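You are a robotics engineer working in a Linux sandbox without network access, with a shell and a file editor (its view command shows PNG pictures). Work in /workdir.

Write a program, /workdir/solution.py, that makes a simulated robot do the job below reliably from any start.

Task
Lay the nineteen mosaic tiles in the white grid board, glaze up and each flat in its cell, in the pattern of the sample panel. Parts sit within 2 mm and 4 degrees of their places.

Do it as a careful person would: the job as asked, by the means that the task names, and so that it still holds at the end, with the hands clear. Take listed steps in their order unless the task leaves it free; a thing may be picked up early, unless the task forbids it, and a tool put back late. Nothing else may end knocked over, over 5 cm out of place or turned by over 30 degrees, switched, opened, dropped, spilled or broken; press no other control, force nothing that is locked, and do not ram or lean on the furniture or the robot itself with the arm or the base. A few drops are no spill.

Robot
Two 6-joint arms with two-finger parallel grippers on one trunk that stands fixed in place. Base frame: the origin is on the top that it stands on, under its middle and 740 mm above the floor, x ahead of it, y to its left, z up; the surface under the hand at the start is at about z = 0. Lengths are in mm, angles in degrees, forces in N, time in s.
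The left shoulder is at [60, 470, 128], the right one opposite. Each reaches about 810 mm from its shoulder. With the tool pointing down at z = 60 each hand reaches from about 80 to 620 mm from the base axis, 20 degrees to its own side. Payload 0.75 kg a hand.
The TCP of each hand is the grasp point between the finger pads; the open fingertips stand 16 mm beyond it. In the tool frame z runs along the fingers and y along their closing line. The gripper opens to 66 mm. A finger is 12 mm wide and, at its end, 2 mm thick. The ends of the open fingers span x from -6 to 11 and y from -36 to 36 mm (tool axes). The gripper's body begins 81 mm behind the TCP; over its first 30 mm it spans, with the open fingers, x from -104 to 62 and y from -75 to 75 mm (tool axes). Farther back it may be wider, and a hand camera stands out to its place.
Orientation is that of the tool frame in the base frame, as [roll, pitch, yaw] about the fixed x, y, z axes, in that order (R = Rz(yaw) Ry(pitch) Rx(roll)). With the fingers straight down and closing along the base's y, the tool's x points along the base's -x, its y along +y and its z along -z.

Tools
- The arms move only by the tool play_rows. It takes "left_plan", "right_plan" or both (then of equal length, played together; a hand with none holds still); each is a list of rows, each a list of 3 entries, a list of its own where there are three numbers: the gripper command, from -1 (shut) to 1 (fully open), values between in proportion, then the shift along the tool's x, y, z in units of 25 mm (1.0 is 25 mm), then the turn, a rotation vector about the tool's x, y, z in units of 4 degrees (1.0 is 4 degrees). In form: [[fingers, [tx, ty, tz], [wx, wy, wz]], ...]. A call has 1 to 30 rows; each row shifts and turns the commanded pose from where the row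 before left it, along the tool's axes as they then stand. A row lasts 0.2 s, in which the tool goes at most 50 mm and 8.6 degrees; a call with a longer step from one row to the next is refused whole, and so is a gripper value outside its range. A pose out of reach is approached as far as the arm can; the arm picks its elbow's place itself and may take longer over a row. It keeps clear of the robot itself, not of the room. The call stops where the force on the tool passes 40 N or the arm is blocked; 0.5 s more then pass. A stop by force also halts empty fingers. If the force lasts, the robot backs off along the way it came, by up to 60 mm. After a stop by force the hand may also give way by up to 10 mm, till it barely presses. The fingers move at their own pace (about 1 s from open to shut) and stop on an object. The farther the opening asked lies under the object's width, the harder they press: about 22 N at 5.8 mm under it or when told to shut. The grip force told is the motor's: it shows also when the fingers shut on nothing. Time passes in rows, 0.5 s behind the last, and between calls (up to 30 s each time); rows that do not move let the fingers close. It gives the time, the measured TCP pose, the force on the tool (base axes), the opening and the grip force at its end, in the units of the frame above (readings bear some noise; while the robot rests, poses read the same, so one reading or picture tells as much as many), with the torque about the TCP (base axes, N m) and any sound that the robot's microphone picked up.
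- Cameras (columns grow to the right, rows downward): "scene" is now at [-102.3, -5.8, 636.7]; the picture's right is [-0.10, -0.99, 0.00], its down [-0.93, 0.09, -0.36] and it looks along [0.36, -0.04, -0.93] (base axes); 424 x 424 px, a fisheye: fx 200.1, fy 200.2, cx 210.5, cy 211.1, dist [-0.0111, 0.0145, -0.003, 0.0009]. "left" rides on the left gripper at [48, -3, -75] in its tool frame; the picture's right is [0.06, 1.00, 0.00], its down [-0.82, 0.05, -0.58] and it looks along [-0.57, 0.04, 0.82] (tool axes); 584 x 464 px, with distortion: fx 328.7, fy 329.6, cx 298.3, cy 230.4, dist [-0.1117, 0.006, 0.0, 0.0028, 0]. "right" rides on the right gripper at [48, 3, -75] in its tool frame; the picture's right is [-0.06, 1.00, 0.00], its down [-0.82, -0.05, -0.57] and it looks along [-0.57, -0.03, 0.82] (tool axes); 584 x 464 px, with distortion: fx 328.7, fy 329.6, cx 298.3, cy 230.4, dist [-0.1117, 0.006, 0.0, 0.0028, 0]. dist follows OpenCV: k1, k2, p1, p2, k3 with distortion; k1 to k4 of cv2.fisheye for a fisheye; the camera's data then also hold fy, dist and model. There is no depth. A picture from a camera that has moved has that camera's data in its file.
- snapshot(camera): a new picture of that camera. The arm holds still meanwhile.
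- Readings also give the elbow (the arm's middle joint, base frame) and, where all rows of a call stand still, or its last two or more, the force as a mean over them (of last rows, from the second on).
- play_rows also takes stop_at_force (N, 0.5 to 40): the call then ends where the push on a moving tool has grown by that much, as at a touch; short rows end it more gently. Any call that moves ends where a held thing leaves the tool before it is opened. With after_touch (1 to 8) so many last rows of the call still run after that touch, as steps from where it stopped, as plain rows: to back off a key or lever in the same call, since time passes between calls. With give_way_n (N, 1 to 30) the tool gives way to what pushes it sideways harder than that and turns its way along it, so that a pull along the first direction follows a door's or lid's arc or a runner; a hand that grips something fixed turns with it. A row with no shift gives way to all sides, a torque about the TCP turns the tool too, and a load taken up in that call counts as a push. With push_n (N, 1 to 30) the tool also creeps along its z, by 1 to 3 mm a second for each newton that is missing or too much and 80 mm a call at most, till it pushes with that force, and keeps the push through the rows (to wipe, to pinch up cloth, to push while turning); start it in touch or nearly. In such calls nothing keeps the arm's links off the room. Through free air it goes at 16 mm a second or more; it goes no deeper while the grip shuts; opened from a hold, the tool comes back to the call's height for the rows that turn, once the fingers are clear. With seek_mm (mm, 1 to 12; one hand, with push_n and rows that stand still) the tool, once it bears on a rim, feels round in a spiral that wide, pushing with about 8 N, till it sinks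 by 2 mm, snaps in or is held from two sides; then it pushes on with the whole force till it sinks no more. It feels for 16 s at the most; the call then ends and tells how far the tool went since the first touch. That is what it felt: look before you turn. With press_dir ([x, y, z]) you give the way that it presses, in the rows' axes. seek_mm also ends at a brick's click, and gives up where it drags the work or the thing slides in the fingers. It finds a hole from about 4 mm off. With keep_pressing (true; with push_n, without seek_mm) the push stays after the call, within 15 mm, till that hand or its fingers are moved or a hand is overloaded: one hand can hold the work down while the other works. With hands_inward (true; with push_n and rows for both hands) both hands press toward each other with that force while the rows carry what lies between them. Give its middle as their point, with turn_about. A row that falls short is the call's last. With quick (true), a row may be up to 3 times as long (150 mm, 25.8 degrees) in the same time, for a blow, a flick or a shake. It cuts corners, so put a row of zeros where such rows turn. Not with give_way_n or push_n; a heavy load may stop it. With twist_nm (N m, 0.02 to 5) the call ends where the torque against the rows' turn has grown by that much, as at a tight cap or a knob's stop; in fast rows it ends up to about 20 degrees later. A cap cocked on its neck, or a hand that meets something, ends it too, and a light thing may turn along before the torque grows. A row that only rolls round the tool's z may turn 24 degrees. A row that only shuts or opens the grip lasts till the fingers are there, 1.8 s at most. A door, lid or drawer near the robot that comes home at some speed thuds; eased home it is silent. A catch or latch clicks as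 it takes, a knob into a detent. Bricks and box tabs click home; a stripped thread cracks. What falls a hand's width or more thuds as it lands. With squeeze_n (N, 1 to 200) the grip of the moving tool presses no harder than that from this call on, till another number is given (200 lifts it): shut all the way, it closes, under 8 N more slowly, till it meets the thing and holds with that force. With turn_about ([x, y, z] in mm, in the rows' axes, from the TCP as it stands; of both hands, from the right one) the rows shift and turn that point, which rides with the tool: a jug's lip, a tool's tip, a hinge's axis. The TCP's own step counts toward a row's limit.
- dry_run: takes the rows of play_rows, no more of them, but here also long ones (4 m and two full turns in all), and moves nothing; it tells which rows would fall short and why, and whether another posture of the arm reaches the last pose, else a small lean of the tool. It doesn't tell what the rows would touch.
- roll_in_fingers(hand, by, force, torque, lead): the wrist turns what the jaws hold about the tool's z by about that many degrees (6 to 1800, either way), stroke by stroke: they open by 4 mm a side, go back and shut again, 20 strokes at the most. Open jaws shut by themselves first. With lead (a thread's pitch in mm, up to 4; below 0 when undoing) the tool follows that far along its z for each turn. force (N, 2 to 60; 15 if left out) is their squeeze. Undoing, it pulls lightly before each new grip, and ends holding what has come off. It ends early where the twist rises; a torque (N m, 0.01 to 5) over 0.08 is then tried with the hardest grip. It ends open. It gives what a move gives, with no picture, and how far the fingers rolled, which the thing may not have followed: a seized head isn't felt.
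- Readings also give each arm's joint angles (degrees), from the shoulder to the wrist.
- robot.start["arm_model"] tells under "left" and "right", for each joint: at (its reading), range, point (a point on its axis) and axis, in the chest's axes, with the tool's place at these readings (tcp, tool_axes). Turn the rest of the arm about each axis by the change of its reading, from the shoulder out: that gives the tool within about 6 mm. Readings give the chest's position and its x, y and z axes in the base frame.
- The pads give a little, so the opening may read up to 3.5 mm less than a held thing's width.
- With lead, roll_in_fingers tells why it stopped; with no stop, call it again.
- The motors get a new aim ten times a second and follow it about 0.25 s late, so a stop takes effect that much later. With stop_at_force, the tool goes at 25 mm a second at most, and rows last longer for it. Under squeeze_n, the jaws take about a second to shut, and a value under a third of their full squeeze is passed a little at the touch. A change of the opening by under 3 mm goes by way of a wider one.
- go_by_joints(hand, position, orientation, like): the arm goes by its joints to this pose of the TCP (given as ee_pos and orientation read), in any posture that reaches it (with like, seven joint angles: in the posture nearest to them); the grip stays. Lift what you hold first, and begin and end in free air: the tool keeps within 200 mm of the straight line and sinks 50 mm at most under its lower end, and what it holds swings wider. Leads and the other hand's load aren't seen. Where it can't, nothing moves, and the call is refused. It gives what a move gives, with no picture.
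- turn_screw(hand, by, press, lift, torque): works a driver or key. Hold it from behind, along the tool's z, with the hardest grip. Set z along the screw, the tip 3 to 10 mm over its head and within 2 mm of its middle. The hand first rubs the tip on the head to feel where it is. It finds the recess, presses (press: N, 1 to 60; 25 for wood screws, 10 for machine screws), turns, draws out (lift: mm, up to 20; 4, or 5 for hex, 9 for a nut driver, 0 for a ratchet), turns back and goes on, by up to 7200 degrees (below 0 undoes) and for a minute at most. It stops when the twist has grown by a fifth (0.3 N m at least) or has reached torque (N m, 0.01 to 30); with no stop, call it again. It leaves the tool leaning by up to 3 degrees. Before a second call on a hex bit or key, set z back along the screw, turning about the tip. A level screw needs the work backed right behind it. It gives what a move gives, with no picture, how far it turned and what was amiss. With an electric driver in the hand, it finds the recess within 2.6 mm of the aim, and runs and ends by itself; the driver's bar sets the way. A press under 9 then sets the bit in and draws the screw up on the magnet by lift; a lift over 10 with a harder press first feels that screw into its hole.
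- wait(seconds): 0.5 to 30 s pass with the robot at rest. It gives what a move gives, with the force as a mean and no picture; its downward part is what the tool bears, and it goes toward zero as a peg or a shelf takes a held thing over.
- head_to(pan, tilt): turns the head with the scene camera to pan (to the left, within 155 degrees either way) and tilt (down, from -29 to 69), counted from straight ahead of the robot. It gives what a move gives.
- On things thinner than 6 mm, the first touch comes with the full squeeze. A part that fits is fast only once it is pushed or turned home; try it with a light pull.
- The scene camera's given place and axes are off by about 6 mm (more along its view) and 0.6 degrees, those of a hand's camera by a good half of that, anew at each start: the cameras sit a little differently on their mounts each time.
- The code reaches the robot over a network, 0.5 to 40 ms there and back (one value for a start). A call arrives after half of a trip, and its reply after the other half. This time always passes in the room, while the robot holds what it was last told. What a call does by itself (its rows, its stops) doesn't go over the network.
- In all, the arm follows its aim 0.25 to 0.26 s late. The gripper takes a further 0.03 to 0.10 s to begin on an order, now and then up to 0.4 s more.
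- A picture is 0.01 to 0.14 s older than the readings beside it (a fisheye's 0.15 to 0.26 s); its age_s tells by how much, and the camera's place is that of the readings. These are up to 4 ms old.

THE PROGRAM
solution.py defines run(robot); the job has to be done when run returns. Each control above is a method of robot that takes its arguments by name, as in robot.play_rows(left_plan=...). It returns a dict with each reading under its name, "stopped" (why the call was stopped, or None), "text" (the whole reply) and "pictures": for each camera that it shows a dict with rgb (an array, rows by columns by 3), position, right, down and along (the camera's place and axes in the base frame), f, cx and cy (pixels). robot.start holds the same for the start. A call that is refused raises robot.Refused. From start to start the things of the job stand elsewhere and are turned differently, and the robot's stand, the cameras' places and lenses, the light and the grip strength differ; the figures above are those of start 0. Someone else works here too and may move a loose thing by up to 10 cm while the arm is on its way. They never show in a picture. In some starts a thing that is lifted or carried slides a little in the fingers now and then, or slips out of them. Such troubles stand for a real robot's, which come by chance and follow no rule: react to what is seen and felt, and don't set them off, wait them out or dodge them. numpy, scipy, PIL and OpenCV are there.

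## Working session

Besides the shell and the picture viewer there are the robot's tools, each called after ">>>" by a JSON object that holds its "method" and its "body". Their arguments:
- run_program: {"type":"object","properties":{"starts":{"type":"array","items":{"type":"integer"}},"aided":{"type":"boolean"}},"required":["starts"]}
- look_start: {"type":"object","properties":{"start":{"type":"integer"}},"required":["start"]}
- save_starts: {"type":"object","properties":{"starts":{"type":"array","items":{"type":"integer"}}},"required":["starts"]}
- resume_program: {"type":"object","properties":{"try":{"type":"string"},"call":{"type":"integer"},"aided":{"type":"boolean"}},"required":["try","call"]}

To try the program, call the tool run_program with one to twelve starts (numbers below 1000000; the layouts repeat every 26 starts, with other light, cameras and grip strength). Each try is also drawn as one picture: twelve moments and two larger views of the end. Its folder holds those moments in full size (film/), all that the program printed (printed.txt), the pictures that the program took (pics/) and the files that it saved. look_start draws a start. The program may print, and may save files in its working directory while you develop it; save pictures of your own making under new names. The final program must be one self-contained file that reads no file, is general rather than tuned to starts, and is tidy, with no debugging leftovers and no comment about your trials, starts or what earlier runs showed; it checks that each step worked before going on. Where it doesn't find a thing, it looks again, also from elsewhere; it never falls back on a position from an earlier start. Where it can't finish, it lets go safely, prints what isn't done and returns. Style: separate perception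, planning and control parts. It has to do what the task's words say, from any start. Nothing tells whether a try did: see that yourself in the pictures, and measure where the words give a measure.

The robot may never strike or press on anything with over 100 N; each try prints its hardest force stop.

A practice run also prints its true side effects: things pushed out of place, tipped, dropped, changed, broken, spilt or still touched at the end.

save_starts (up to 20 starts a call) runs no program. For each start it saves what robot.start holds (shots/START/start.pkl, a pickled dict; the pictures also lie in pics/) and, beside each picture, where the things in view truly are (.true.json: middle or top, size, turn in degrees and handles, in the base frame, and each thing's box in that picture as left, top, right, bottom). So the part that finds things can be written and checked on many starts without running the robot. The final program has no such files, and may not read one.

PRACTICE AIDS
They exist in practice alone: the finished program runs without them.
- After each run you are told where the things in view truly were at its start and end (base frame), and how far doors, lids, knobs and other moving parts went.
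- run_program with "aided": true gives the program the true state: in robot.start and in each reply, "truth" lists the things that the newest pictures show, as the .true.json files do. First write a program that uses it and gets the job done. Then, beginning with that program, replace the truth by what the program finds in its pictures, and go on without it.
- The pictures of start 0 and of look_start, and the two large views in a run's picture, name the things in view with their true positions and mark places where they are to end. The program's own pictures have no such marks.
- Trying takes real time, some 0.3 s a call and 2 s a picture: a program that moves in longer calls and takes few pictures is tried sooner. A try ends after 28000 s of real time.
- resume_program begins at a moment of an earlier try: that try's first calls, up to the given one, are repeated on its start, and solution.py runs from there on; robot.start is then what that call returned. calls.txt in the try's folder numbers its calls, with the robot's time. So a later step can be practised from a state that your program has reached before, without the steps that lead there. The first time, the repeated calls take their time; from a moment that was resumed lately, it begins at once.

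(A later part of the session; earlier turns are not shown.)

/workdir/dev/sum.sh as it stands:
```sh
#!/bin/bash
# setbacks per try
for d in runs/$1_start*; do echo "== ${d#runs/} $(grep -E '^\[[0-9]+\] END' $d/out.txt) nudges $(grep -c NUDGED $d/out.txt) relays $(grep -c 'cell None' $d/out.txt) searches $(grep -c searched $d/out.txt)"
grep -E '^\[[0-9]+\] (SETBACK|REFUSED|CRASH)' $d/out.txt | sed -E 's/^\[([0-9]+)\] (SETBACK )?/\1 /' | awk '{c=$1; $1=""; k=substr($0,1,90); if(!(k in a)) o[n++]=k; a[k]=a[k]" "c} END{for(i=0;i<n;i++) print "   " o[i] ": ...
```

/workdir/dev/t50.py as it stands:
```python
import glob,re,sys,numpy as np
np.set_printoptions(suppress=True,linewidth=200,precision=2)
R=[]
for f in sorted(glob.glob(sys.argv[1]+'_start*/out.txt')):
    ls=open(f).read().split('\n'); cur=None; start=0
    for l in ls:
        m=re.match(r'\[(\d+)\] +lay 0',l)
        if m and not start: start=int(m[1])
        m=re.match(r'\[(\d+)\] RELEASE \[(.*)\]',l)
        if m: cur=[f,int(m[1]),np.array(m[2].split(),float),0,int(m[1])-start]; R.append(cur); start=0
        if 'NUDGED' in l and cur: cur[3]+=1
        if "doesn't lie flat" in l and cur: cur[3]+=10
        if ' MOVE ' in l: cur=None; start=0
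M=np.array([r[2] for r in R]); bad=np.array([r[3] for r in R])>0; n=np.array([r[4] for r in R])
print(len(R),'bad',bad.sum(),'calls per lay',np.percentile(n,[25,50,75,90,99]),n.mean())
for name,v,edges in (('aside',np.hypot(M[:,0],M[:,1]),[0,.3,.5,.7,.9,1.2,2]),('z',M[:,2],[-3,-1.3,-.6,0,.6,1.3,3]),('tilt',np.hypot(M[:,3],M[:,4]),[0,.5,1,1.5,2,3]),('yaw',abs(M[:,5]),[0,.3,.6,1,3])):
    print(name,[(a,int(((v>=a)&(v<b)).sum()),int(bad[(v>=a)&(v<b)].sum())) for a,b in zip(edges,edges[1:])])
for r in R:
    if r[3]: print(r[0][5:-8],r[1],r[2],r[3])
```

>>> {"method": "run_program", "body": {"starts": [16,47,48,44,27,29,36,40,24,51,30,35], "aided": true}}

```text
start 16: the program ran to its end; ended at 1019 s after 616 calls; force stops 0; side effects: none; picture: runs/017_start16/film.png
truly, at the start (base frame, mm): grid board middle [308.0, 77.0, 10.0], turned -6.0 degrees; mosaic tile middle [196.0, -384.0, 16.0], turned 44.0 degrees; mosaic tile middle [484.0, 530.0, 20.0], turned -106.0 degrees; mosaic tile middle [567.0, 360.0, 5.0], turned 134.0 degrees; mosaic tile middle [225.0, -299.0, 20.0], turned -78.0 degrees; mosaic tile middle [302.0, 593.0, 5.0], turned -138.0 degrees; mosaic tile middle [191.0, 389.0, 5.0], turned 58.0 degrees; mosaic tile middle [407.0, -429.0, 5.0], turned 176.0 degrees; mosaic tile middle [409.0, -262.0, 20.0], turned 27.0 degrees; mosaic tile middle [458.0, 447.0, 20.0], turned 162.0 degrees; mosaic tile middle [382.0, -154.0, 20.0], turned 26.0 degrees; mosaic tile middle [283.0, 505.0, 20.0], turned -91.0 degrees; mosaic tile middle [188.0, -206.0, 20.0], turned 130.0 degrees; mosaic tile middle [396.0, -349.0, 20.0], turned -161.0 degrees; mosaic tile middle [502.0, -247.0, 20.0], turned 141.0 degrees; mosaic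 tile middle [448.0, 319.0, 20.0], turned -19.0 degrees
truly, at the end (base frame, mm): grid board middle [308.0, 77.0, 10.0], turned -6.0 degrees; mosaic tile middle [353.0, -24.0, 21.0], turned -6.0 degrees; mosaic tile middle [319.0, 172.0, 21.0], turned 115.0 degrees; mosaic tile middle [374.0, 166.0, 21.0], turned 54.0 degrees; mosaic tile middle [221.0, 38.0, 21.0], turned -66.0 degrees; mosaic tile middle [286.0, 128.0, 21.0], turned -66.0 degrees; mosaic tile middle [276.0, 33.0, 21.0], turned 54.0 degrees; mosaic tile middle [298.0, -19.0, 21.0], turned -126.0 degrees; mosaic tile middle [417.0, 66.0, 21.0], turned 114.0 degrees; mosaic tile middle [253.0, 83.0, 21.0], turned 113.0 degrees; mosaic tile middle [308.0, 77.0, 21.0], turned -66.0 degrees; mosaic tile middle [340.0, 121.0, 21.0], turned -127.0 degrees; mosaic tile middle [198.0, 89.0, 21.0], turned 54.0 degrees; mosaic tile middle [386.0, 21.0, 21.0], turned 174.0 degrees; mosaic tile middle [330.0, 27.0, 21.0], turned 174.0 degrees; mosaic tile middle [363.0, 71.0, 21.0], turned -126.0 degrees
All 19 tiles lie flat in their cells.

start 47: the program ran to its end; ended at 949 s after 621 calls; force stops 0; side effects: none; picture: runs/017_start47/film.png
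truly, at the start (base frame, mm): grid board middle [322.0, 20.0, 10.0], turned -87.0 degrees; mosaic tile middle [296.0, -418.0, 20.0], turned -12.0 degrees; mosaic tile middle [309.0, 464.0, 20.0], turned 138.0 degrees; mosaic tile middle [482.0, 528.0, 5.0], turned 49.0 degrees; mosaic tile middle [366.0, -223.0, 20.0], turned 170.0 degrees; mosaic tile middle [186.0, 289.0, 5.0], turned 66.0 degrees; mosaic tile middle [569.0, 212.0, 5.0], turned -77.0 degrees; mosaic tile middle [269.0, -267.0, 5.0], turned 129.0 degrees; mosaic tile middle [538.0, -292.0, 20.0], turned 22.0 degrees; mosaic tile middle [429.0, 441.0, 20.0], turned -44.0 degrees; mosaic tile middle [436.0, -245.0, 20.0], turned 165.0 degrees; mosaic tile middle [461.0, 247.0, 20.0], turned -53.0 degrees; mosaic tile middle [434.0, -367.0, 20.0], turned -77.0 degrees; mosaic tile middle [575.0, -511.0, 20.0], turned -80.0 degrees; mosaic tile middle [436.0, -545.0, 5.0], turned 36.0 degrees; mosaic tile middle [216.0, 473.0, 5.0], turned 15.0 degrees
truly, at the end (base frame, mm): grid board middle [322.0, 20.0, 10.0], turned -87.0 degrees; mosaic tile middle [230.0, -41.0, 21.0], turned -26.0 degrees; mosaic tile middle [365.0, 106.0, 21.0], turned -147.0 degrees; mosaic tile middle [315.0, 130.0, 21.0], turned 153.0 degrees; mosaic tile middle [417.0, 26.0, 21.0], turned -146.0 degrees; mosaic tile middle [368.0, 51.0, 21.0], turned 153.0 degrees; mosaic tile middle [372.0, -5.0, 21.0], turned -86.0 degrees; mosaic tile middle [227.0, 15.0, 21.0], turned 93.0 degrees; mosaic tile middle [223.0, 70.0, 21.0], turned -147.0 degrees; mosaic tile middle [319.0, 75.0, 21.0], turned -87.0 degrees; mosaic tile middle [322.0, 21.0, 21.0], turned -146.0 degrees; mosaic tile middle [273.0, 44.0, 21.0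], turned -86.0 degrees; mosaic tile middle [421.0, -29.0, 21.0], turned -27.0 degrees; mosaic tile middle [280.0, -65.0, 21.0], turned 153.0 degrees; mosaic tile middle [326.0, -34.0, 21.0], turned -26.0 degrees; mosaic tile middle [276.0, -10.0, 21.0], turned -86.0 degrees
All 19 tiles lie flat in their cells.

start 48: the program ran to its end; ended at 1019 s after 635 calls; force stops 0; side effects: none; picture: runs/017_start48/film.png
truly, at the start (base frame, mm): grid board middle [292.0, -10.0, 10.0], turned -176.0 degrees; mosaic tile middle [206.0, -404.0, 5.0], turned 53.0 degrees; mosaic tile middle [524.0, 223.0, 13.0], turned 13.0 degrees; mosaic tile middle [358.0, 502.0, 5.0], turned 179.0 degrees; mosaic tile middle [185.0, -302.0, 5.0], turned 106.0 degrees; mosaic tile middle [450.0, 429.0, 20.0], turned -69.0 degrees; mosaic tile middle [185.0, 371.0, 5.0], turned -142.0 degrees; mosaic tile middle [558.0, -367.0, 20.0], turned 71.0 degrees; mosaic tile middle [334.0, -413.0, 20.0], turned 67.0 degrees; mosaic tile middle [365.0, 300.0, 20.0], turned -70.0 degrees; mosaic tile middle [581.0, -218.0, 20.0], turned 172.0 degrees; mosaic tile middle [251.0, 196.0, 20.0], turned 79.0 degrees; mosaic tile middle [258.0, -222.0, 20.0], turned -75.0 degrees; mosaic tile middle [340.0, -513.0, 5.0], turned 81.0 degrees; mosaic tile middle [434.0, -339.0, 20.0], turned 133.0 degrees; mosaic tile middle [549.0, 398.0, 5.0], turned -79.0 degrees
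truly, at the end (base frame, mm): grid board middle [292.0, -10.0, 10.0], turned -176.0 degrees; mosaic tile middle [243.0, -110.0, 21.0], turned 4.0 degrees; mosaic tile middle [299.0, -106.0, 21.0], turned 65.0 degrees; mosaic tile middle [340.0, 89.0, 21.0], turned -176.0 degrees; mosaic tile middle [372.0, 43.0, 21.0], turned 4.0 degrees; mosaic tile middle [317.0, 39.0, 21.0], turned -56.0 degrees; mosaic tile middle [268.0, -61.0, 21.0], turned -56.0 degrees; mosaic tile middle [206.0, 32.0, 21.0], turned -116.0 degrees; mosaic tile middle [182.0, -18.0, 21.0], turned -55.0 degrees; mosaic tile middle [347.0, -7.0, 21.0], turned 4.0 degrees; mosaic tile middle [292.0, -11.0, 21.0], turned -56.0 degrees; mosaic tile middle [237.0, -14.0, 21.0], turned -55.0 degrees; mosaic tile middle [403.0, -2.0, 21.0], turned 4.0 degrees; mosaic tile middle [379.0, -52.0, 21.0], turned 124.0 degrees; mosaic tile middle [323.0, -56.0, 21.0], turned 123.0 degrees; mosaic tile middle [261.0, 36.0, 21.0], turned -114.0 degrees
All 19 tiles lie flat in their cells.

start 44: the program ran to its end; ended at 1028 s after 642 calls; force stops 0; side effects: none; picture: runs/017_start44/film.png
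truly, at the start (base frame, mm): grid board middle [363.0, 46.0, 10.0], turned -90.0 degrees; mosaic tile middle [354.0, -455.0, 5.0], turned 113.0 degrees; mosaic tile middle [457.0, 489.0, 20.0], turned 115.0 degrees; mosaic tile middle [236.0, 268.0, 20.0], turned 43.0 degrees; mosaic tile middle [371.0, -178.0, 20.0], turned -26.0 degrees; mosaic tile middle [274.0, 536.0, 5.0], turned 107.0 degrees; mosaic tile middle [361.0, 364.0, 20.0], turned -96.0 degrees; mosaic tile middle [193.0, -331.0, 5.0], turned -3.0 degrees; mosaic tile middle [242.0, -447.0, 5.0], turned -100.0 degrees; mosaic tile middle [184.0, 415.0, 5.0], turned 90.0 degrees; mosaic tile middle [452.0, -431.0, 14.0], turned -121.0 degrees; mosaic tile middle [479.0, 360.0, 20.0], turned 19.0 degrees; mosaic tile middle [193.0, -158.0, 5.0], turned -140.0 degrees; mosaic tile middle [544.0, -347.0, 20.0], turned -143.0 degrees; mosaic tile middle [267.0, -350.0, 20.0], turned 171.0 degrees; mosaic tile middle [565.0, 324.0, 5.0], turned 19.0 degrees
truly, at the end (base frame, mm): grid board middle [363.0, 46.0, 10.0], turned -90.0 degrees; mosaic tile middle [267.0, -9.0, 21.0], turned -151.0 degrees; mosaic tile middle [411.0, 130.0, 21.0], turned 150.0 degrees; mosaic tile middle [459.0, 101.0, 21.0], turned 90.0 degrees; mosaic tile middle [459.0, 47.0, 21.0], turned -150.0 degrees; mosaic tile middle [364.0, 101.0, 21.0], turned 150.0 degrees; mosaic tile middle [410.0, 74.0, 21.0], turned -90.0 degrees; mosaic tile middle [315.0, -37.0, 21.0], turned -30.0 degrees; mosaic tile middle [363.0, -65.0, 21.0], turned -150.0 degrees; mosaic tile middle [363.0, -9.0, 21.0], turned -90.0 degrees; mosaic tile middle [363.0, 47.0, 21.0], turned 30.0 degrees; mosaic tile middle [314.0, 74.0, 21.0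], turned -90.0 degrees; mosaic tile middle [267.0, 101.0, 21.0], turned -30.0 degrees; mosaic tile middle [411.0, -37.0, 21.0], turned -30.0 degrees; mosaic tile middle [315.0, 19.0, 21.0], turned -30.0 degrees; mosaic tile middle [411.0, 19.0, 21.0], turned -150.0 degrees
All 19 tiles lie flat in their cells.

start 27: the program ran to its end; ended at 983 s after 603 calls; force stops 0; side effects: none; picture: runs/017_start27/film.png
truly, at the start (base frame, mm): grid board middle [313.0, 93.0, 10.0], turned -90.0 degrees; mosaic tile middle [455.0, -371.0, 14.0], turned 79.0 degrees; mosaic tile middle [275.0, 569.0, 15.0], turned -116.0 degrees; mosaic tile middle [485.0, 435.0, 5.0], turned -10.0 degrees; mosaic tile middle [189.0, -108.0, 20.0], turned 76.0 degrees; mosaic tile middle [259.0, 410.0, 20.0], turned -121.0 degrees; mosaic tile middle [385.0, 297.0, 20.0], turned 28.0 degrees; mosaic tile middle [286.0, -407.0, 5.0], turned -95.0 degrees; mosaic tile middle [271.0, -131.0, 20.0], turned 16.0 degrees; mosaic tile middle [489.0, 350.0, 5.0], turned -114.0 degrees; mosaic tile middle [541.0, -250.0, 20.0], turned 143.0 degrees; mosaic tile middle [150.0, 336.0, 5.0], turned -47.0 degrees; mosaic tile middle [142.0, -293.0, 5.0], turned 86.0 degrees; mosaic tile middle [561.0, -114.0, 14.0], turned -171.0 degrees; mosaic tile middle [414.0, -260.0, 20.0], turned -153.0 degrees; mosaic tile middle [181.0, 577.0, 13.0], turned 77.0 degrees
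truly, at the end (base frame, mm): grid board middle [313.0, 93.0, 10.0], turned -90.0 degrees; mosaic tile middle [314.0, -18.0, 21.0], turned -30.0 degrees; mosaic tile middle [266.0, 176.0, 21.0], turned -30.0 degrees; mosaic tile middle [409.0, 148.0, 21.0], turned -90.0 degrees; mosaic tile middle [409.0, 93.0, 21.0], turned -29.0 degrees; mosaic tile middle [313.0, 149.0, 21.0], turned -150.0 degrees; mosaic tile middle [361.0, 121.0, 21.0], turned -90.0 degrees; mosaic tile middle [217.0, 93.0, 21.0], turned -150.0 degrees; mosaic tile middle [408.0, 38.0, 21.0], turned 30.0 degrees; mosaic tile middle [265.0, 121.0, 21.0], turned 151.0 degrees; mosaic tile middle [313.0, 94.0, 21.0], turned -30.0 degrees; mosaic tile middle [266.0, 66.0, 21.0], turned -90.0 degrees; mosaic tile middle [217.0, 37.0, 21.0], turned 150.0 degrees; mosaic tile middle [265.0, 10.0, 21.0], turned -89.0 degrees; mosaic tile middle [361.0, 66.0, 21.0], turned 150.0 degrees; mosaic tile middle [314.0, 39.0, 21.0], turned 30.0 degrees
All 19 tiles lie flat in their cells.

start 29: the program ran to its end; ended at 999 s after 642 calls; force stops 0; side effects: none; picture: runs/017_start29/film.png
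truly, at the start (base frame, mm): grid board middle [303.0, 81.0, 10.0], turned 91.0 degrees; mosaic tile middle [186.0, -360.0, 19.0], turned -130.0 degrees; mosaic tile middle [465.0, 526.0, 16.0], turned 118.0 degrees; mosaic tile middle [491.0, 329.0, 5.0], turned -157.0 degrees; mosaic tile middle [325.0, -139.0, 20.0], turned -97.0 degrees; mosaic tile middle [272.0, 304.0, 20.0], turned -175.0 degrees; mosaic tile middle [351.0, 498.0, 20.0], turned 168.0 degrees; mosaic tile middle [286.0, -221.0, 20.0], turned 133.0 degrees; mosaic tile middle [397.0, -396.0, 5.0], turned 57.0 degrees; mosaic tile middle [205.0, 426.0, 20.0], turned 27.0 degrees; mosaic tile middle [506.0, -341.0, 20.0], turned 177.0 degrees; mosaic tile middle [282.0, 594.0, 5.0], turned -168.0 degrees; mosaic tile middle [152.0, -149.0, 5.0], turned 27.0 degrees; mosaic tile middle [276.0, -308.0, 20.0], turned 91.0 degrees; mosaic tile middle [445.0, -252.0, 20.0], turned 121.0 degrees; mosaic tile middle [516.0, 416.0, 5.0], turned 18.0 degrees
truly, at the end (base frame, mm): grid board middle [303.0, 81.0, 10.0], turned 91.0 degrees; mosaic tile middle [304.0, -30.0, 21.0], turned -89.0 degrees; mosaic tile middle [254.0, 163.0, 21.0], turned -29.0 degrees; mosaic tile middle [207.0, 25.0, 21.0], turned 30.0 degrees; mosaic tile middle [399.0, 82.0, 21.0], turned 31.0 degrees; mosaic tile middle [350.0, 54.0, 21.0], turned 90.0 degrees; mosaic tile middle [350.0, 110.0, 21.0], turned 91.0 degrees; mosaic tile middle [207.0, 80.0, 21.0], turned 91.0 degrees; mosaic tile middle [399.0, 27.0, 21.0], turned 31.0 degrees; mosaic tile middle [303.0, 25.0, 21.0], turned -29.0 degrees; mosaic tile middle [303.0, 81.0, 21.0], turned -29.0 degrees; mosaic tile middle [302.0, 136.0, 21.0], turned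 151.0 degrees; mosaic tile middle [398.0, 137.0, 21.0], turned 31.0 degrees; mosaic tile middle [352.0, -1.0, 21.0], turned 91.0 degrees; mosaic tile middle [255.0, 53.0, 21.0], turned 151.0 degrees; mosaic tile middle [254.0, 108.0, 21.0], turned -89.0 degrees
All 19 tiles lie flat in their cells.

start 36: the program ran to its end; ended at 972 s after 612 calls; force stops 0; side effects: none; picture: runs/017_start36/film.png
truly, at the start (base frame, mm): grid board middle [344.0, 102.0, 10.0], turned -90.0 degrees; mosaic tile middle [245.0, -317.0, 20.0], turned -52.0 degrees; mosaic tile middle [554.0, 416.0, 5.0], turned -160.0 degrees; mosaic tile middle [291.0, 603.0, 5.0], turned -108.0 degrees; mosaic tile middle [349.0, -106.0, 20.0], turned 22.0 degrees; mosaic tile middle [370.0, 418.0, 20.0], turned -88.0 degrees; mosaic tile middle [405.0, 296.0, 20.0], turned -92.0 degrees; mosaic tile middle [204.0, -196.0, 5.0], turned -173.0 degrees; mosaic tile middle [424.0, -359.0, 20.0], turned 3.0 degrees; mosaic tile middle [188.0, 520.0, 5.0], turned 10.0 degrees; mosaic tile middle [540.0, -220.0, 20.0], turned 131.0 degrees; mosaic tile middle [186.0, 376.0, 5.0], turned -48.0 degrees; mosaic tile middle [312.0, -411.0, 5.0], turned 88.0 degrees; mosaic tile middle [563.0, -314.0, 20.0], turned 1.0 degrees; mosaic tile middle [370.0, -224.0, 20.0], turned 17.0 degrees; mosaic tile middle [283.0, -226.0, 20.0], turned -94.0 degrees
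truly, at the end (base frame, mm): grid board middle [344.0, 102.0, 10.0], turned -90.0 degrees; mosaic tile middle [440.0, 46.0, 21.0], turned -150.0 degrees; mosaic tile middle [296.0, 185.0, 21.0], turned 90.0 degrees; mosaic tile middle [344.0, 212.0, 21.0], turned -31.0 degrees; mosaic tile middle [440.0, 102.0, 21.0], turned 30.0 degrees; mosaic tile middle [391.0, 130.0, 21.0], turned 150.0 degrees; mosaic tile middle [296.0, 129.0, 21.0], turned -150.0 degrees; mosaic tile middle [248.0, 102.0, 21.0], turned -90.0 degrees; mosaic tile middle [248.0, 46.0, 21.0], turned 90.0 degrees; mosaic tile middle [344.0, 47.0, 21.0], turned -150.0 degrees; mosaic tile middle [343.0, 101.0, 21.0], turned 90.0 degrees; mosaic tile middle [391.0, 74.0, 21.0], turned -90.0 degrees; mosaic tile middle [344.0, -9.0, 21.0], turned 150.0 degrees; mosaic tile middle [392.0, 18.0, 21.0], turned -89.0 degrees; mosaic tile middle [296.0, 74.0, 21.0], turned -30.0 degrees; mosaic tile middle [344.0, 157.0, 21.0], turned 30.0 degrees
All 19 tiles lie flat in their cells.

start 40: the program ran to its end; ended at 1071 s after 635 calls; force stops 0; side effects: none; picture: runs/017_start40/film.png
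truly, at the start (base frame, mm): grid board middle [359.0, 89.0, 10.0], turned -93.0 degrees; mosaic tile middle [228.0, -314.0, 17.0], turned -171.0 degrees; mosaic tile middle [515.0, 475.0, 16.0], turned 136.0 degrees; mosaic tile middle [589.0, 350.0, 5.0], turned 0.0 degrees; mosaic tile middle [502.0, -382.0, 14.0], turned -108.0 degrees; mosaic tile middle [229.0, 300.0, 18.0], turned 100.0 degrees; mosaic tile middle [292.0, -389.0, 5.0], turned -95.0 degrees; mosaic tile middle [433.0, -165.0, 20.0], turned -111.0 degrees; mosaic tile middle [534.0, -188.0, 20.0], turned 105.0 degrees; mosaic tile middle [325.0, -138.0, 20.0], turned 159.0 degrees; mosaic tile middle [517.0, -291.0, 20.0], turned 71.0 degrees; mosaic tile middle [637.0, -121.0, 5.0], turned -92.0 degrees; mosaic tile middle [490.0, 578.0, 13.0], turned 53.0 degrees; mosaic tile middle [409.0, -297.0, 20.0], turned -92.0 degrees; mosaic tile middle [304.0, 597.0, 5.0], turned -144.0 degrees; mosaic tile middle [406.0, -405.0, 5.0], turned -53.0 degrees
truly, at the end (base frame, mm): grid board middle [359.0, 89.0, 10.0], turned -94.0 degrees; mosaic tile middle [353.0, -21.0, 21.0], turned 86.0 degrees; mosaic tile middle [412.0, 169.0, 21.0], turned 86.0 degrees; mosaic tile middle [267.0, 150.0, 21.0], turned 146.0 degrees; mosaic tile middle [455.0, 83.0, 21.0], turned 27.0 degrees; mosaic tile middle [363.0, 144.0, 21.0], turned -34.0 degrees; mosaic tile middle [309.0, 64.0, 21.0], turned 87.0 degrees; mosaic tile middle [402.0, 4.0, 21.0], turned -153.0 degrees; mosaic tile middle [260.0, 40.0, 21.0], turned -93.0 degrees; mosaic tile middle [405.0, 59.0, 21.0], turned -93.0 degrees; mosaic tile middle [359.0, 90.0, 21.0], turned 86.0 degrees; mosaic tile middle [313.0, 119.0, 21.0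], turned 86.0 degrees; mosaic tile middle [458.0, 138.0, 21.0], turned 147.0 degrees; mosaic tile middle [263.0, 95.0, 21.0], turned 87.0 degrees; mosaic tile middle [355.0, 35.0, 21.0], turned -154.0 degrees; mosaic tile middle [408.0, 114.0, 21.0], turned 87.0 degrees
All 19 tiles lie flat in their cells.

start 24: the program ran to its end; ended at 1111 s after 694 calls; force stops 0; side effects: none; picture: runs/017_start24/film.png
truly, at the start (base frame, mm): grid board middle [345.0, 100.0, 10.0], turned -90.0 degrees; mosaic tile middle [249.0, -310.0, 14.0], turned 42.0 degrees; mosaic tile middle [219.0, 507.0, 14.0], turned -120.0 degrees; mosaic tile middle [448.0, -169.0, 20.0], turned 68.0 degrees; mosaic tile middle [285.0, 427.0, 20.0], turned -177.0 degrees; mosaic tile middle [563.0, -128.0, 20.0], turned 41.0 degrees; mosaic tile middle [574.0, -323.0, 20.0], turned 105.0 degrees; mosaic tile middle [188.0, 375.0, 5.0], turned 144.0 degrees; mosaic tile middle [313.0, -220.0, 20.0], turned -105.0 degrees; mosaic tile middle [409.0, 322.0, 20.0], turned 150.0 degrees; mosaic tile middle [193.0, -130.0, 5.0], turned -89.0 degrees; mosaic tile middle [470.0, -322.0, 20.0], turned -122.0 degrees; mosaic tile middle [552.0, -226.0, 20.0], turned 60.0 degrees; mosaic tile middle [325.0, 587.0, 5.0], turned -147.0 degrees; mosaic tile middle [317.0, -121.0, 20.0], turned 156.0 degrees; mosaic tile middle [577.0, 395.0, 5.0], turned 3.0 degrees
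truly, at the end (base frame, mm): grid board middle [345.0, 100.0, 10.0], turned -90.0 degrees; mosaic tile middle [441.0, 44.0, 21.0], turned -90.0 degrees; mosaic tile middle [394.0, 182.0, 21.0], turned 150.0 degrees; mosaic tile middle [346.0, 210.0, 21.0], turned 91.0 degrees; mosaic tile middle [441.0, 99.0, 21.0], turned 30.0 degrees; mosaic tile middle [297.0, 127.0, 21.0], turned 89.0 degrees; mosaic tile middle [346.0, 155.0, 21.0], turned 90.0 degrees; mosaic tile middle [393.0, 17.0, 21.0], turned 30.0 degrees; mosaic tile middle [249.0, 45.0, 21.0], turned 89.0 degrees; mosaic tile middle [393.0, 72.0, 21.0], turned 90.0 degrees; mosaic tile middle [345.0, 100.0, 21.0], turned 150.0 degrees; mosaic tile middle [393.0, 127.0, 21.0], turned 149.0 degrees; mosaic tile middle [442.0, 154.0, 21.0], turned 90.0 degrees; mosaic tile middle [297.0, 17.0, 21.0], turned 30.0 degrees; mosaic tile middle [345.0, 44.0, 21.0], turned 30.0 degrees; mosaic tile middle [298.0, 72.0, 21.0], turned -90.0 degrees
All 19 tiles lie flat in their cells.

start 51: the program ran to its end; ended at 973 s after 624 calls; force stops 0; side effects: none; picture: runs/017_start51/film.png
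truly, at the start (base frame, mm): grid board middle [344.0, 89.0, 10.0], turned -90.0 degrees; mosaic tile middle [282.0, -458.0, 18.0], turned 172.0 degrees; mosaic tile middle [258.0, 401.0, 20.0], turned 84.0 degrees; mosaic tile middle [453.0, 356.0, 20.0], turned -27.0 degrees; mosaic tile middle [390.0, -166.0, 20.0], turned 128.0 degrees; mosaic tile middle [479.0, 600.0, 5.0], turned -18.0 degrees; mosaic tile middle [183.0, 316.0, 5.0], turned -99.0 degrees; mosaic tile middle [522.0, -215.0, 20.0], turned -76.0 degrees; mosaic tile middle [410.0, -418.0, 18.0], turned -143.0 degrees; mosaic tile middle [192.0, 518.0, 13.0], turned 15.0 degrees; mosaic tile middle [524.0, -130.0, 20.0], turned -125.0 degrees; mosaic tile middle [356.0, 597.0, 5.0], turned 170.0 degrees; mosaic tile middle [218.0, -205.0, 20.0], turned -120.0 degrees; mosaic tile middle [490.0, -333.0, 20.0], turned -88.0 degrees; mosaic tile middle [570.0, -278.0, 20.0], turned -167.0 degrees; mosaic tile middle [364.0, 408.0, 20.0], turned -106.0 degrees
truly, at the end (base frame, mm): grid board middle [344.0, 89.0, 10.0], turned -90.0 degrees; mosaic tile middle [345.0, -21.0, 21.0], turned 30.0 degrees; mosaic tile middle [296.0, 172.0, 21.0], turned 91.0 degrees; mosaic tile middle [343.0, 200.0, 21.0], turned 90.0 degrees; mosaic tile middle [297.0, 6.0, 21.0], turned -90.0 degrees; mosaic tile middle [391.0, 117.0, 21.0], turned -90.0 degrees; mosaic tile middle [392.0, 62.0, 21.0], turned -150.0 degrees; mosaic tile middle [440.0, 90.0, 21.0], turned -30.0 degrees; mosaic tile middle [249.0, 33.0, 21.0], turned -149.0 degrees; mosaic tile middle [345.0, 34.0, 21.0], turned -150.0 degrees; mosaic tile middle [344.0, 89.0, 21.0], turned -149.0 degrees; mosaic tile middle [344.0, 145.0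, 21.0], turned -150.0 degrees; mosaic tile middle [248.0, 144.0, 21.0], turned -31.0 degrees; mosaic tile middle [249.0, 89.0, 21.0], turned 90.0 degrees; mosaic tile middle [297.0, 61.0, 21.0], turned -90.0 degrees; mosaic tile middle [296.0, 116.0, 21.0], turned 150.0 degrees
All 19 tiles lie flat in their cells.

start 30: the program ran to its end; ended at 1174 s after 729 calls; force stops 0; side effects: none; picture: runs/017_start30/film.png
truly, at the start (base frame, mm): grid board middle [295.0, 75.0, 10.0], turned 176.0 degrees; mosaic tile middle [253.0, -411.0, 16.0], turned -3.0 degrees; mosaic tile middle [555.0, 420.0, 5.0], turned 171.0 degrees; mosaic tile middle [494.0, 331.0, 20.0], turned 153.0 degrees; mosaic tile middle [446.0, -399.0, 14.0], turned 63.0 degrees; mosaic tile middle [281.0, 329.0, 20.0], turned 80.0 degrees; mosaic tile middle [394.0, 491.0, 20.0], turned -91.0 degrees; mosaic tile middle [278.0, -261.0, 20.0], turned -91.0 degrees; mosaic tile middle [459.0, -298.0, 20.0], turned 69.0 degrees; mosaic tile middle [197.0, 308.0, 5.0], turned -93.0 degrees; mosaic tile middle [488.0, -175.0, 20.0], turned -52.0 degrees; mosaic tile middle [502.0, 594.0, 5.0], turned 174.0 degrees; mosaic tile middle [149.0, -198.0, 20.0], turned 107.0 degrees; mosaic tile middle [353.0, -388.0, 20.0], turned -80.0 degrees; mosaic tile middle [352.0, -253.0, 20.0], turned -168.0 degrees; mosaic tile middle [377.0, 585.0, 5.0], turned -179.0 degrees
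truly, at the end (base frame, mm): grid board middle [335.0, 114.0, 10.0], turned 176.0 degrees; mosaic tile middle [383.0, 15.0, 21.0], turned 176.0 degrees; mosaic tile middle [342.0, 210.0, 21.0], turned 56.0 degrees; mosaic tile middle [286.0, 214.0, 21.0], turned 116.0 degrees; mosaic tile middle [256.0, 168.0, 21.0], turned -123.0 degrees; mosaic tile middle [390.0, 111.0, 21.0], turned -64.0 degrees; mosaic tile middle [279.0, 118.0, 21.0], turned -4.0 degrees; mosaic tile middle [249.0, 72.0, 21.0], turned 177.0 degrees; mosaic tile middle [273.0, 22.0, 21.0], turned 56.0 degrees; mosaic tile middle [304.0, 69.0, 21.0], turned -64.0 degrees; mosaic tile middle [335.0, 115.0, 21.0], turned -64.0 degrees; mosaic tile middle [311.0, 165.0, 21.0], turned 116.0 degrees; mosaic tile middle [445.0, 107.0, 21.0], turned 175.0 degrees; mosaic tile middle [414.0, 61.0, 21.0], turned 56.0 degrees; mosaic tile middle [360.0, 65.0, 21.0], turned 176.0 degrees; mosaic tile middle [365.0, 160.0, 21.0], turned -124.0 degrees
All 19 tiles lie flat in their cells.

start 35: the program ran to its end; ended at 1042 s after 646 calls; force stops 0; side effects: none; picture: runs/017_start35/film.png
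truly, at the start (base frame, mm): grid board middle [363.0, 96.0, 10.0], turned -90.0 degrees; mosaic tile middle [222.0, -164.0, 5.0], turned -13.0 degrees; mosaic tile middle [471.0, 333.0, 20.0], turned 86.0 degrees; mosaic tile middle [188.0, -336.0, 5.0], turned 159.0 degrees; mosaic tile middle [256.0, 601.0, 5.0], turned -109.0 degrees; mosaic tile middle [285.0, 416.0, 20.0], turned -84.0 degrees; mosaic tile middle [574.0, -338.0, 20.0], turned 6.0 degrees; mosaic tile middle [327.0, -141.0, 20.0], turned 66.0 degrees; mosaic tile middle [202.0, 409.0, 5.0], turned -4.0 degrees; mosaic tile middle [397.0, -301.0, 20.0], turned -157.0 degrees; mosaic tile middle [366.0, 315.0, 20.0], turned -39.0 degrees; mosaic tile middle [350.0, -403.0, 5.0], turned -126.0 degrees; mosaic tile middle [441.0, -402.0, 5.0], turned 162.0 degrees; mosaic tile middle [441.0, -168.0, 20.0], turned 8.0 degrees; mosaic tile middle [258.0, 488.0, 20.0], turned -81.0 degrees; mosaic tile middle [530.0, -134.0, 20.0], turned 167.0 degrees
truly, at the end (base frame, mm): grid board middle [363.0, 96.0, 10.0], turned -90.0 degrees; mosaic tile middle [459.0, 41.0, 21.0], turned -30.0 degrees; mosaic tile middle [315.0, 179.0, 21.0], turned -31.0 degrees; mosaic tile middle [459.0, 151.0, 21.0], turned 150.0 degrees; mosaic tile middle [411.0, 14.0, 21.0], turned 30.0 degrees; mosaic tile middle [363.0, 151.0, 21.0], turned -150.0 degrees; mosaic tile middle [315.0, 124.0, 21.0], turned -150.0 degrees; mosaic tile middle [459.0, 96.0, 21.0], turned 150.0 degrees; mosaic tile middle [267.0, 151.0, 21.0], turned -150.0 degrees; mosaic tile middle [363.0, 41.0, 21.0], turned -29.0 degrees; mosaic tile middle [362.0, 96.0, 21.0], turned -30.0 degrees; mosaic tile middle [411.0, 69.0, 21.0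], turned 150.0 degrees; mosaic tile middle [267.0, 40.0, 21.0], turned -90.0 degrees; mosaic tile middle [267.0, 96.0, 21.0], turned -90.0 degrees; mosaic tile middle [315.0, 69.0, 21.0], turned 30.0 degrees; mosaic tile middle [411.0, 123.0, 21.0], turned -150.0 degrees
All 19 tiles lie flat in their cells.
```

```bash
cd /workdir; cp -r src src_v5; dev/sum.sh 017; python3 dev/t50.py 'runs/017'; grep -n "board again" runs/017*/out.txt | cut -c1-150; grep -c "COLOUR\|ADOPT\|IN CELL" runs/017*/out.txt | grep -v ':0'; cat runs/017_start30/printed.txt | tail -5 | cut -c1-300; ls runs/017_start30/film
```

```text
== 017_start16 [616] END 19 968 s real 101 s cpu nudges 3 relays 0 searches 1
    lay: the board can't be made out from the hand: 238
== 017_start24 [694] END 19 1042 s real 119 s cpu nudges 2 relays 0 searches 1
    lay: the right arm was stopped: stopped in row 10 (right hand): the held thing left the t: 440
    the right arm was stopped: stopped in row 10 (right hand): the held thing left the tool; : 440
== 017_start27 [603] END 19 914 s real 88 s cpu nudges 0 relays 0 searches 1
    a tile can't be made out from close by: 312
    a tile is no longer where it was: 460
== 017_start29 [642] END 19 948 s real 100 s cpu nudges 1 relays 0 searches 1
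    lay: a tile can't be laid the way it is held: 541 542 543
    a tile can't be laid the way it is held: 543
== 017_start30 [729] END 19 1119 s real 120 s cpu nudges 0 relays 0 searches 1
    the left hand's camera doesn't show the board where it should be: 35
    lay: no clear way for the left arm: 396 397 398
    no clear way for the left arm: 398
    lay: the right arm was stopped: stopped in row 3 (right hand): the held thing left the to: 444
    the right arm was stopped: stopped in row 3 (right hand): the held thing left the tool; t: 444
    lay: the left arm was stopped: stopped in row 9 (left hand): the held thing left the tool: 484
    the left arm was stopped: stopped in row 9 (left hand): the held thing left the tool; the: 484
== 017_start35 [646] END 19 972 s real 91 s cpu nudges 0 relays 2 searches 1
== 017_start36 [612] END 19 934 s real 102 s cpu nudges 1 relays 0 searches 1
== 017_start40 [635] END 19 999 s real 106 s cpu nudges 0 relays 0 searches 1
    a tile is no longer where it was: 83
== 017_start44 [642] END 19 962 s real 95 s cpu nudges 1 relays 0 searches 1
    a tile can't be made out from close by: 109
    a tile is no longer where it was: 155
    lay: a tile can't be laid the way it is held: 459 460 461
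    a tile can't be laid the way it is held: 461
== 017_start47 [621] END 19 910 s real 88 s cpu nudges 1 relays 0 searches 1
    lay: the left arm was stopped: stopped in row 6 (left hand): the held thing left the tool: 368
    a tile is no longer where it was: 419
== 017_start48 [635] END 19 949 s real 94 s cpu nudges 3 relays 0 searches 1
== 017_start51 [624] END 19 931 s real 85 s cpu nudges 1 relays 0 searches 1
    the fingers don't get down beside a tile: 259
227 bad 7 calls per lay [ 3.    4.    6.    9.4  16.96] 5.145374449339207
aside [(0, 27, 0), (0.3, 53, 1), (0.5, 67, 2), (0.7, 53, 1), (0.9, 26, 3), (1.2, 1, 0)]
z [(-3, 12, 0), (-1.3, 47, 1), (-0.6, 52, 5), (0, 59, 1), (0.6, 44, 0), (1.3, 13, 0)]
tilt [(0, 103, 3), (0.5, 102, 3), (1, 17, 1), (1.5, 5, 0), (2, 0, 0)]
yaw [(0, 183, 5), (0.3, 41, 2), (0.6, 3, 0), (1, 0, 0)]
017_start16 520 [ 0.1 -1.  -0.4 -0.4 -0.2 -0.2] 3
017_start24 493 [-0.5 -0.6  0.5  0.6  0.7  0. ] 2
017_start29 569 [ 0.3 -0.5 -0.2 -0.5 -0.2  0.4] 1
017_start36 525 [-0.3  0.5 -0.1 -1.2 -0.1  0.3] 1
017_start44 135 [ 1.1  0.1 -0.6  0.4  0.1 -0.2] 1
017_start48 541 [ 0.9  0.3 -0.4  0.3  0.4 -0.2] 3
017_start51 274 [-0.1 -0.4 -0.8  0.   0.2  0.2] 1
runs/017_start16/out.txt:292:[238]   board again [ 1.6 -3.6] 0.18418278753562542
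All 19 tiles lie flat in their cells.
00_0s.png
01_42s.png
02_96s.png
03_123s.png
04_192s.png
05_274s.png
06_386s.png
07_529s.png
08_733s.png
09_860s.png
10_1007s.png
11_1174s.png
```

View /workdir/runs/017_start30/film.png

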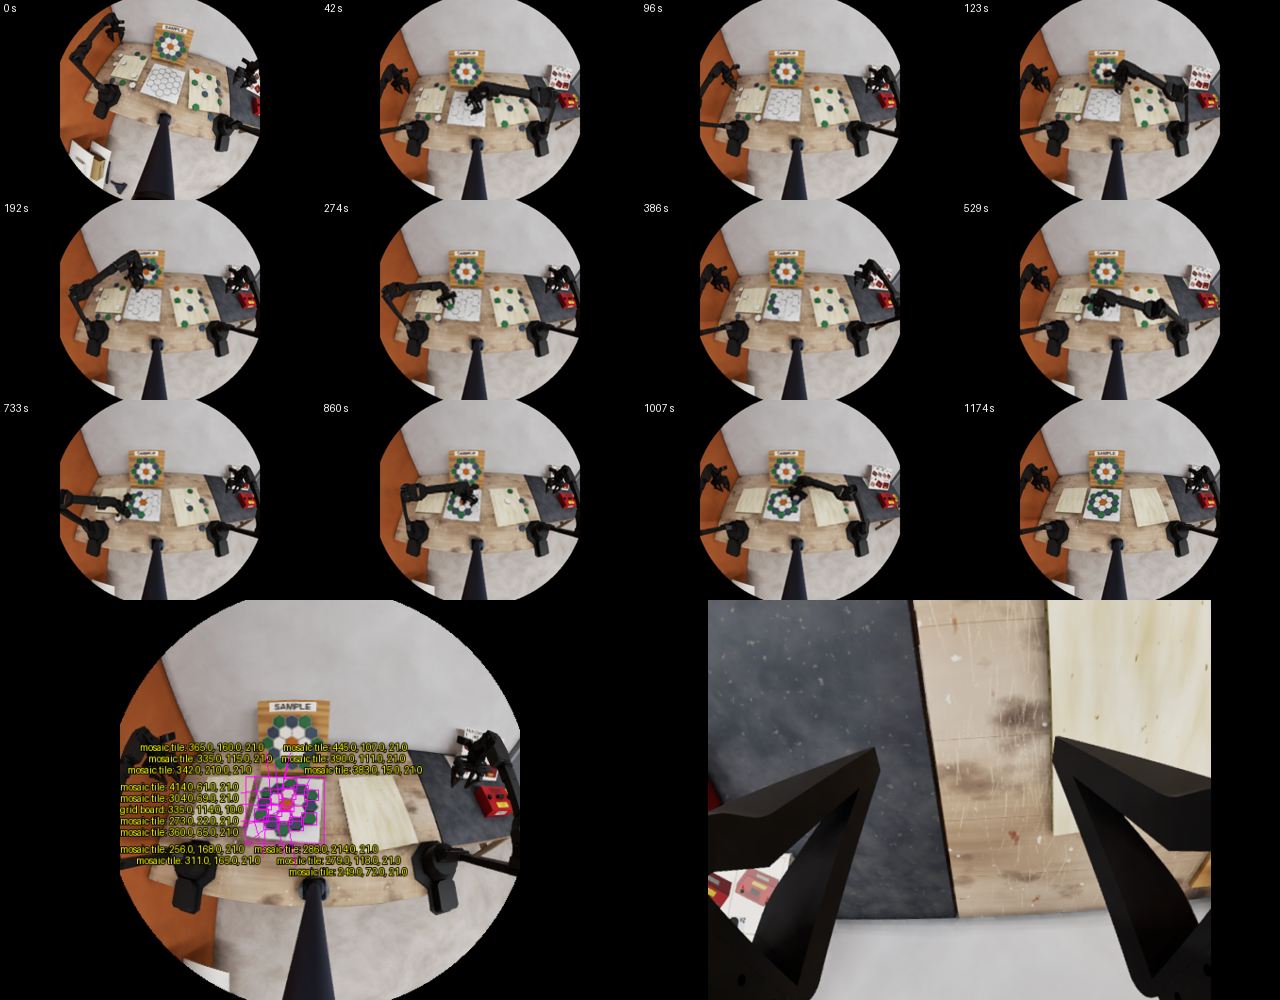

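```bash
cd /workdir && sh_() { awk -v a=$2 -v b=$3 '{n=substr($1,2)+0} n>=a&&n<=b' runs/017_start$1/out.txt | cut -c1-190; echo; }; sh_ 30 0 70 | grep -v "board fit"; sh_ 30 386 412 | grep -v "settled\|fit"; sh_ 16 233 244
```

```text
[4]   sample gbgbwwbgwowgbwwbgbg [295.  91.  16.] 176.0 [572. 118. 146.]
[6]   calibrated right 0.3 [-0.5 -0.1  0.   1.   2.4  1.  -0.1  0.  -0. ] [287.6  73.8  16. ] 176.1 [-2.4 -0.3  3.8]
[9]   calibrated right 2.5 [-0.5  0.4 -0.8  1.   2.2  0.9  0.1 -0.3  0. ] [289.3  78.2  16. ] 176.2 [-2.4 -0.3  3.7]
[11]   calibrated right 3.1 [-0.5  0.1 -0.1  1.2  1.7  1.  -0.2  0.3  0.2] [288.6  77.8  16. ] 176.1 [-2.4 -0.3  3.9]
[13]   calibrated right 3.0 [-0.4 -0.2  0.2  1.1  1.7  1.2 -0.2  0.6  0.2] [287.9  76.7  16. ] 176.0 [-2.4 -0.3  4. ]
[15]   calibrated right 2.2 [-0.5  0.2 -0.2  1.1  2.   1.1 -0.5  0.4  0.3] [288.4  76.8  16. ] 176.1 [-2.3 -0.3  3.8]
[18]   calibrated right 2.6 [-0.5 -0.  -0.   1.1  1.9  1.1 -0.3  0.6  0.2] [288.1  76.6  16. ] 176.1 [-2.4 -0.4  4. ]
[23]   calibrated left 2.6 [ 0.2 -0.1 -0.1  0.5  3.9 -1.8 -0.  -0.  -0. ] [285.9  77.6  16. ] 176.3 [ 3.3 -5.1 -4.9]
[26]   calibrated left 2.5 [ 0.3  0.  -0.   0.5  3.8 -1.5 -0.5  0.1  0.1] [286.5  77.   16. ] 176.3 [ 3.2 -5.  -4.7]
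[35] SETBACK the left hand's camera doesn't show the board where it should be
[40]   sample gbgbwwbgwowgbwwbgbg [334. 130.  16.] 176.0 [569. 118. 146.]
[42]   calibrated right 0.3 [-0.4 -0.1 -0.1  1.   2.5  1.1 -0.1 -0.   0. ] [326.6 113.5  16. ] 176.1 [-2.4 -0.3  3.9]
[44]   calibrated right 1.5 [-0.2  0.1 -0.6  0.9  2.4  1.5  0.5 -0.2  0. ] [326.8 117.5  16. ] 175.8 [-2.4 -0.3  3.8]
[47]   calibrated right 1.9 [-0.1 -0.2 -0.2  0.8  2.4  1.8  0.4  0.1 -0. ] [325.7 115.8  16. ] 175.7 [-2.4 -0.3  3.9]
[49]   calibrated right 2.3 [-0.1  0.2 -0.3  0.9  2.5  1.7 -0.2  0.1  0. ] [326.  115.5  16. ] 175.7 [-2.4 -0.4  4. ]
[51]   calibrated right 2.4 [-0.2  0.  -0.2  1.   2.4  1.5 -0.1  0.1  0.1] [326.  115.2  16. ] 175.8 [-2.4 -0.4  4. ]
[53]   calibrated right 3.0 [-0.5  0.1 -0.2  1.2  2.2  1.1 -0.1  0.2  0.2] [327.1 115.6  16. ] 176.0 [-2.4 -0.4  3.9]
[58]   calibrated left 3.0 [ 0.1 -0.1 -0.1  0.4  4.  -1.8 -0.  -0.  -0. ] [324.  117.1  16. ] 176.3 [ 3.3 -5.1 -4.9]
[60]   calibrated left 3.0 [ 0.1  0.5 -0.4  0.5  3.9 -1.6 -1.  -0.2 -0. ] [326.1 115.5  16. ] 176.2 [ 3.2 -5.  -4.6]
[62]   calibrated left 3.0 [ 0.1  0.2 -0.1  0.6  3.7 -1.5 -0.8  0.1 -0. ] [326.1 115.6  16. ] 176.2 [ 3.2 -5.1 -4.7]
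[65]   calibrated left 3.0 [-0.1  0.1 -0.   0.6  3.7 -1.8 -0.8 -0.  -0.3] [324.8 116.   16. ] 176.4 [ 3.2 -5.1 -4.7]
[67]   calibrated left 3.0 [-0.   0.1  0.   0.6  3.7 -1.8 -0.9  0.1 -0.2] [324.7 116.   16. ] 176.4 [ 3.2 -5.  -4.7]
[69]   calibrated left 3.0 [-0.1  0.2 -0.1  0.6  3.8 -1.8 -0.7  0.  -0.5] [325.1 115.6  16. ] 176.4 [ 3.2 -5.  -4.8]
[69]   room [  -inf -531.9  741.1  748.1] [-300. -605.  664.  605.]

[388]   tile green [ 139.6 -198.2   23.1] 1 d 156 err [-9.5 -0.1 -2.2] true tilt 0
[388]   aim 1.5 1.5 0 0 3
[390]   near [-1.3 -1.9  1.8] 0.1 [ 139.5 -198.1   23.2]
[391]   down [-3.  -1.9  6.3]
[394]   opening 0 49.7
[396]   held tips [ 0.1  0.7 -6.3] pitch 29.9 roll -0.1 yaw 0.1 w 49.7
[396] SETBACK lay: no clear way for the left arm
[397]   held tips [ 0.1  0.7 -6.2] pitch 30.0 roll -0.1 yaw 0.2 w 49.7
[397] SETBACK lay: no clear way for the left arm
[398]   held tips [ 0.1  0.7 -6.2] pitch 30.1 roll -0.2 yaw 0.2 w 49.7
[398] SETBACK lay: no clear way for the left arm
[398] SETBACK no clear way for the left arm
[405]   opening 55.5 55.9
[408]   tile green [211.2 231.9  24.5] 0 d 129 err [-10.8   0.9  -1.8] true tilt 0
[408] MOVE 11 left green [211.2 231.9  24.5] tilt 0 grip -10 0.0 0 cell 0 cost 0.5
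[411]   tile green [211.6 232.5  23.3] 1 d 159 err [-10.3   1.6  -3. ] true tilt 0
[411]   aim 0.2 0.1 0 0 1

[233]   held fit 0.86 0.86 30
[233]   held tips [-0.1 -0.2 -7.3] pitch -0.4 roll -0.1 yaw 0.0 w 49.8
[233]   board fit 0.74 32 rival -0.18 offset 2.0
[233]   board [308.1  78.3  18. ] 174.08 0.74
[233]   lay 1 [ 0.8 -1.3  0.3 -1.4  1.3  1.1]
[235]   settled 2 0.87 [ 0.4 -0.2 -0.5  0.8 -1.7  0.1]
[236]   held fit 0.91 0.91 30
[236]   held tips [-0.1 -0.2 -7.3] pitch -0.4 roll -0.1 yaw 0.0 w 49.8
[236]   board fit 0.74 33 rival -0.1 offset 4.3
[238]   board again [ 1.6 -3.6] 0.18418278753562542
[238]   board fit 0.74 33 rival -0.1 offset 4.3
[238] SETBACK lay: the board can't be made out from the hand
[240]   held fit 0.99 0.99 30
[240]   held tips [-0.1 -0.3 -7.5] pitch -0.4 roll -0.1 yaw 0.1 w 49.8
[242]   held fit 0.99 0.99 30
[242]   held tips [-0.1 -0.3 -7.5] pitch -0.4 roll -0.1 yaw 0.1 w 49.8
[242]   board fit 0.82 46 rival -0.12 offset 1.0
[242]   board [308.7  78.6  18.1] 174.46 0.61
[242]   lay 0 [-1.5  1.3 33.8  0.3 -0.1 -0.4]
```

```bash
cd /workdir && grep -h "SEATING\|NUDGED" runs/017_start{16,48,24}/out.txt | grep -B1 -A1 NUDGED | cut -c1-150
```

```text
[552] SEATING 4 white [ 0.5  0.5 -1.5] [0.  0.  0.2] true [363.0, 71.0, 21.0] tilt 0
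[557] NUDGED [2.5 2.  0. ] [ 0.6 -0.3  2.1]
[563] SEATING 4 white [-0.2  0.4 -1.1] [0.  0.  0.1] true [363.0, 71.0, 21.0] tilt 0
[567] SEATING 5 white [ 0.2 -0.   2.4] [0.  0.  0.2] true [330.0, 26.0, 21.0] tilt 0
[573] NUDGED [ 2.7 -0.3 -0. ] [ 2.1 -1.4 -1.2]
[579] SEATING 5 white [-0.5  1.2 -1.5] [0.  0.  0.4] true [331.0, 26.0, 21.0] tilt 0
[583] NUDGED [-1.1  3.6  0. ] [-0.1  1.2  2.7]
[589] SEATING 5 white [-0. -0. -1.] [0.  0.  0.1] true [330.0, 27.0, 21.0] tilt 0
--
[575] SEATING 8 white [0.9 0.5 2.1] [ 0.   0.  -0.1] true [268.0, -60.0, 21.0] tilt 0
[581] NUDGED [-2.9 -1.9 -0. ] [ 0.2 -1.4 -1.3]
[588] SEATING 8 white [-0.2 -0.3 -0.4] [ 0.  0. -0.] true [268.0, -61.0, 21.0] tilt 0
[592] SEATING 10 white [0.3 0.7 1.4] [0.  0.  1.2] true [317.0, 40.0, 21.0] tilt 0
[597] NUDGED [-1.1 -3.1 -0. ] [ 1.  -2.9 -1.3]
[603] SEATING 10 white [ 0.3 -0.5 -1.1] [0.  0.  0.1] true [317.0, 39.0, 21.0] tilt 0
[607] SEATING 11 green [1.6 0.2 0.6] [ 0.   0.  -1.1] true [343.0, 90.0, 24.0] tilt 6
[612] NUDGED [-4.1 -0.7 -0. ] [-3.2 -1.4  0.7]
[618] SEATING 11 green [-0.5 -0.3 -0.9] [ 0.   0.  -0.3] true [340.0, 89.0, 21.0] tilt 0
--
[500] SEATING 4 white [ 0.6  0.1 -1.5] [0.  0.  0.6] true [345.0, 45.0, 21.0] tilt 0
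[505] NUDGED [ 0.7 -3.   0. ] [ 0.5 -0.2  3.9]
[512] SEATING 4 white [ 0.7 -0.1 -1.7] [0.  0.  0.3] true [345.0, 45.0, 21.0] tilt 0
[518] NUDGED [-0.6 -3.1  0. ] [-0.4 -0.7  3.8]
[524] SEATING 4 white [-0.2 -0.2 -1.4] [ 0.   0.  -0.1] true [345.0, 44.0, 21.0] tilt 0
```

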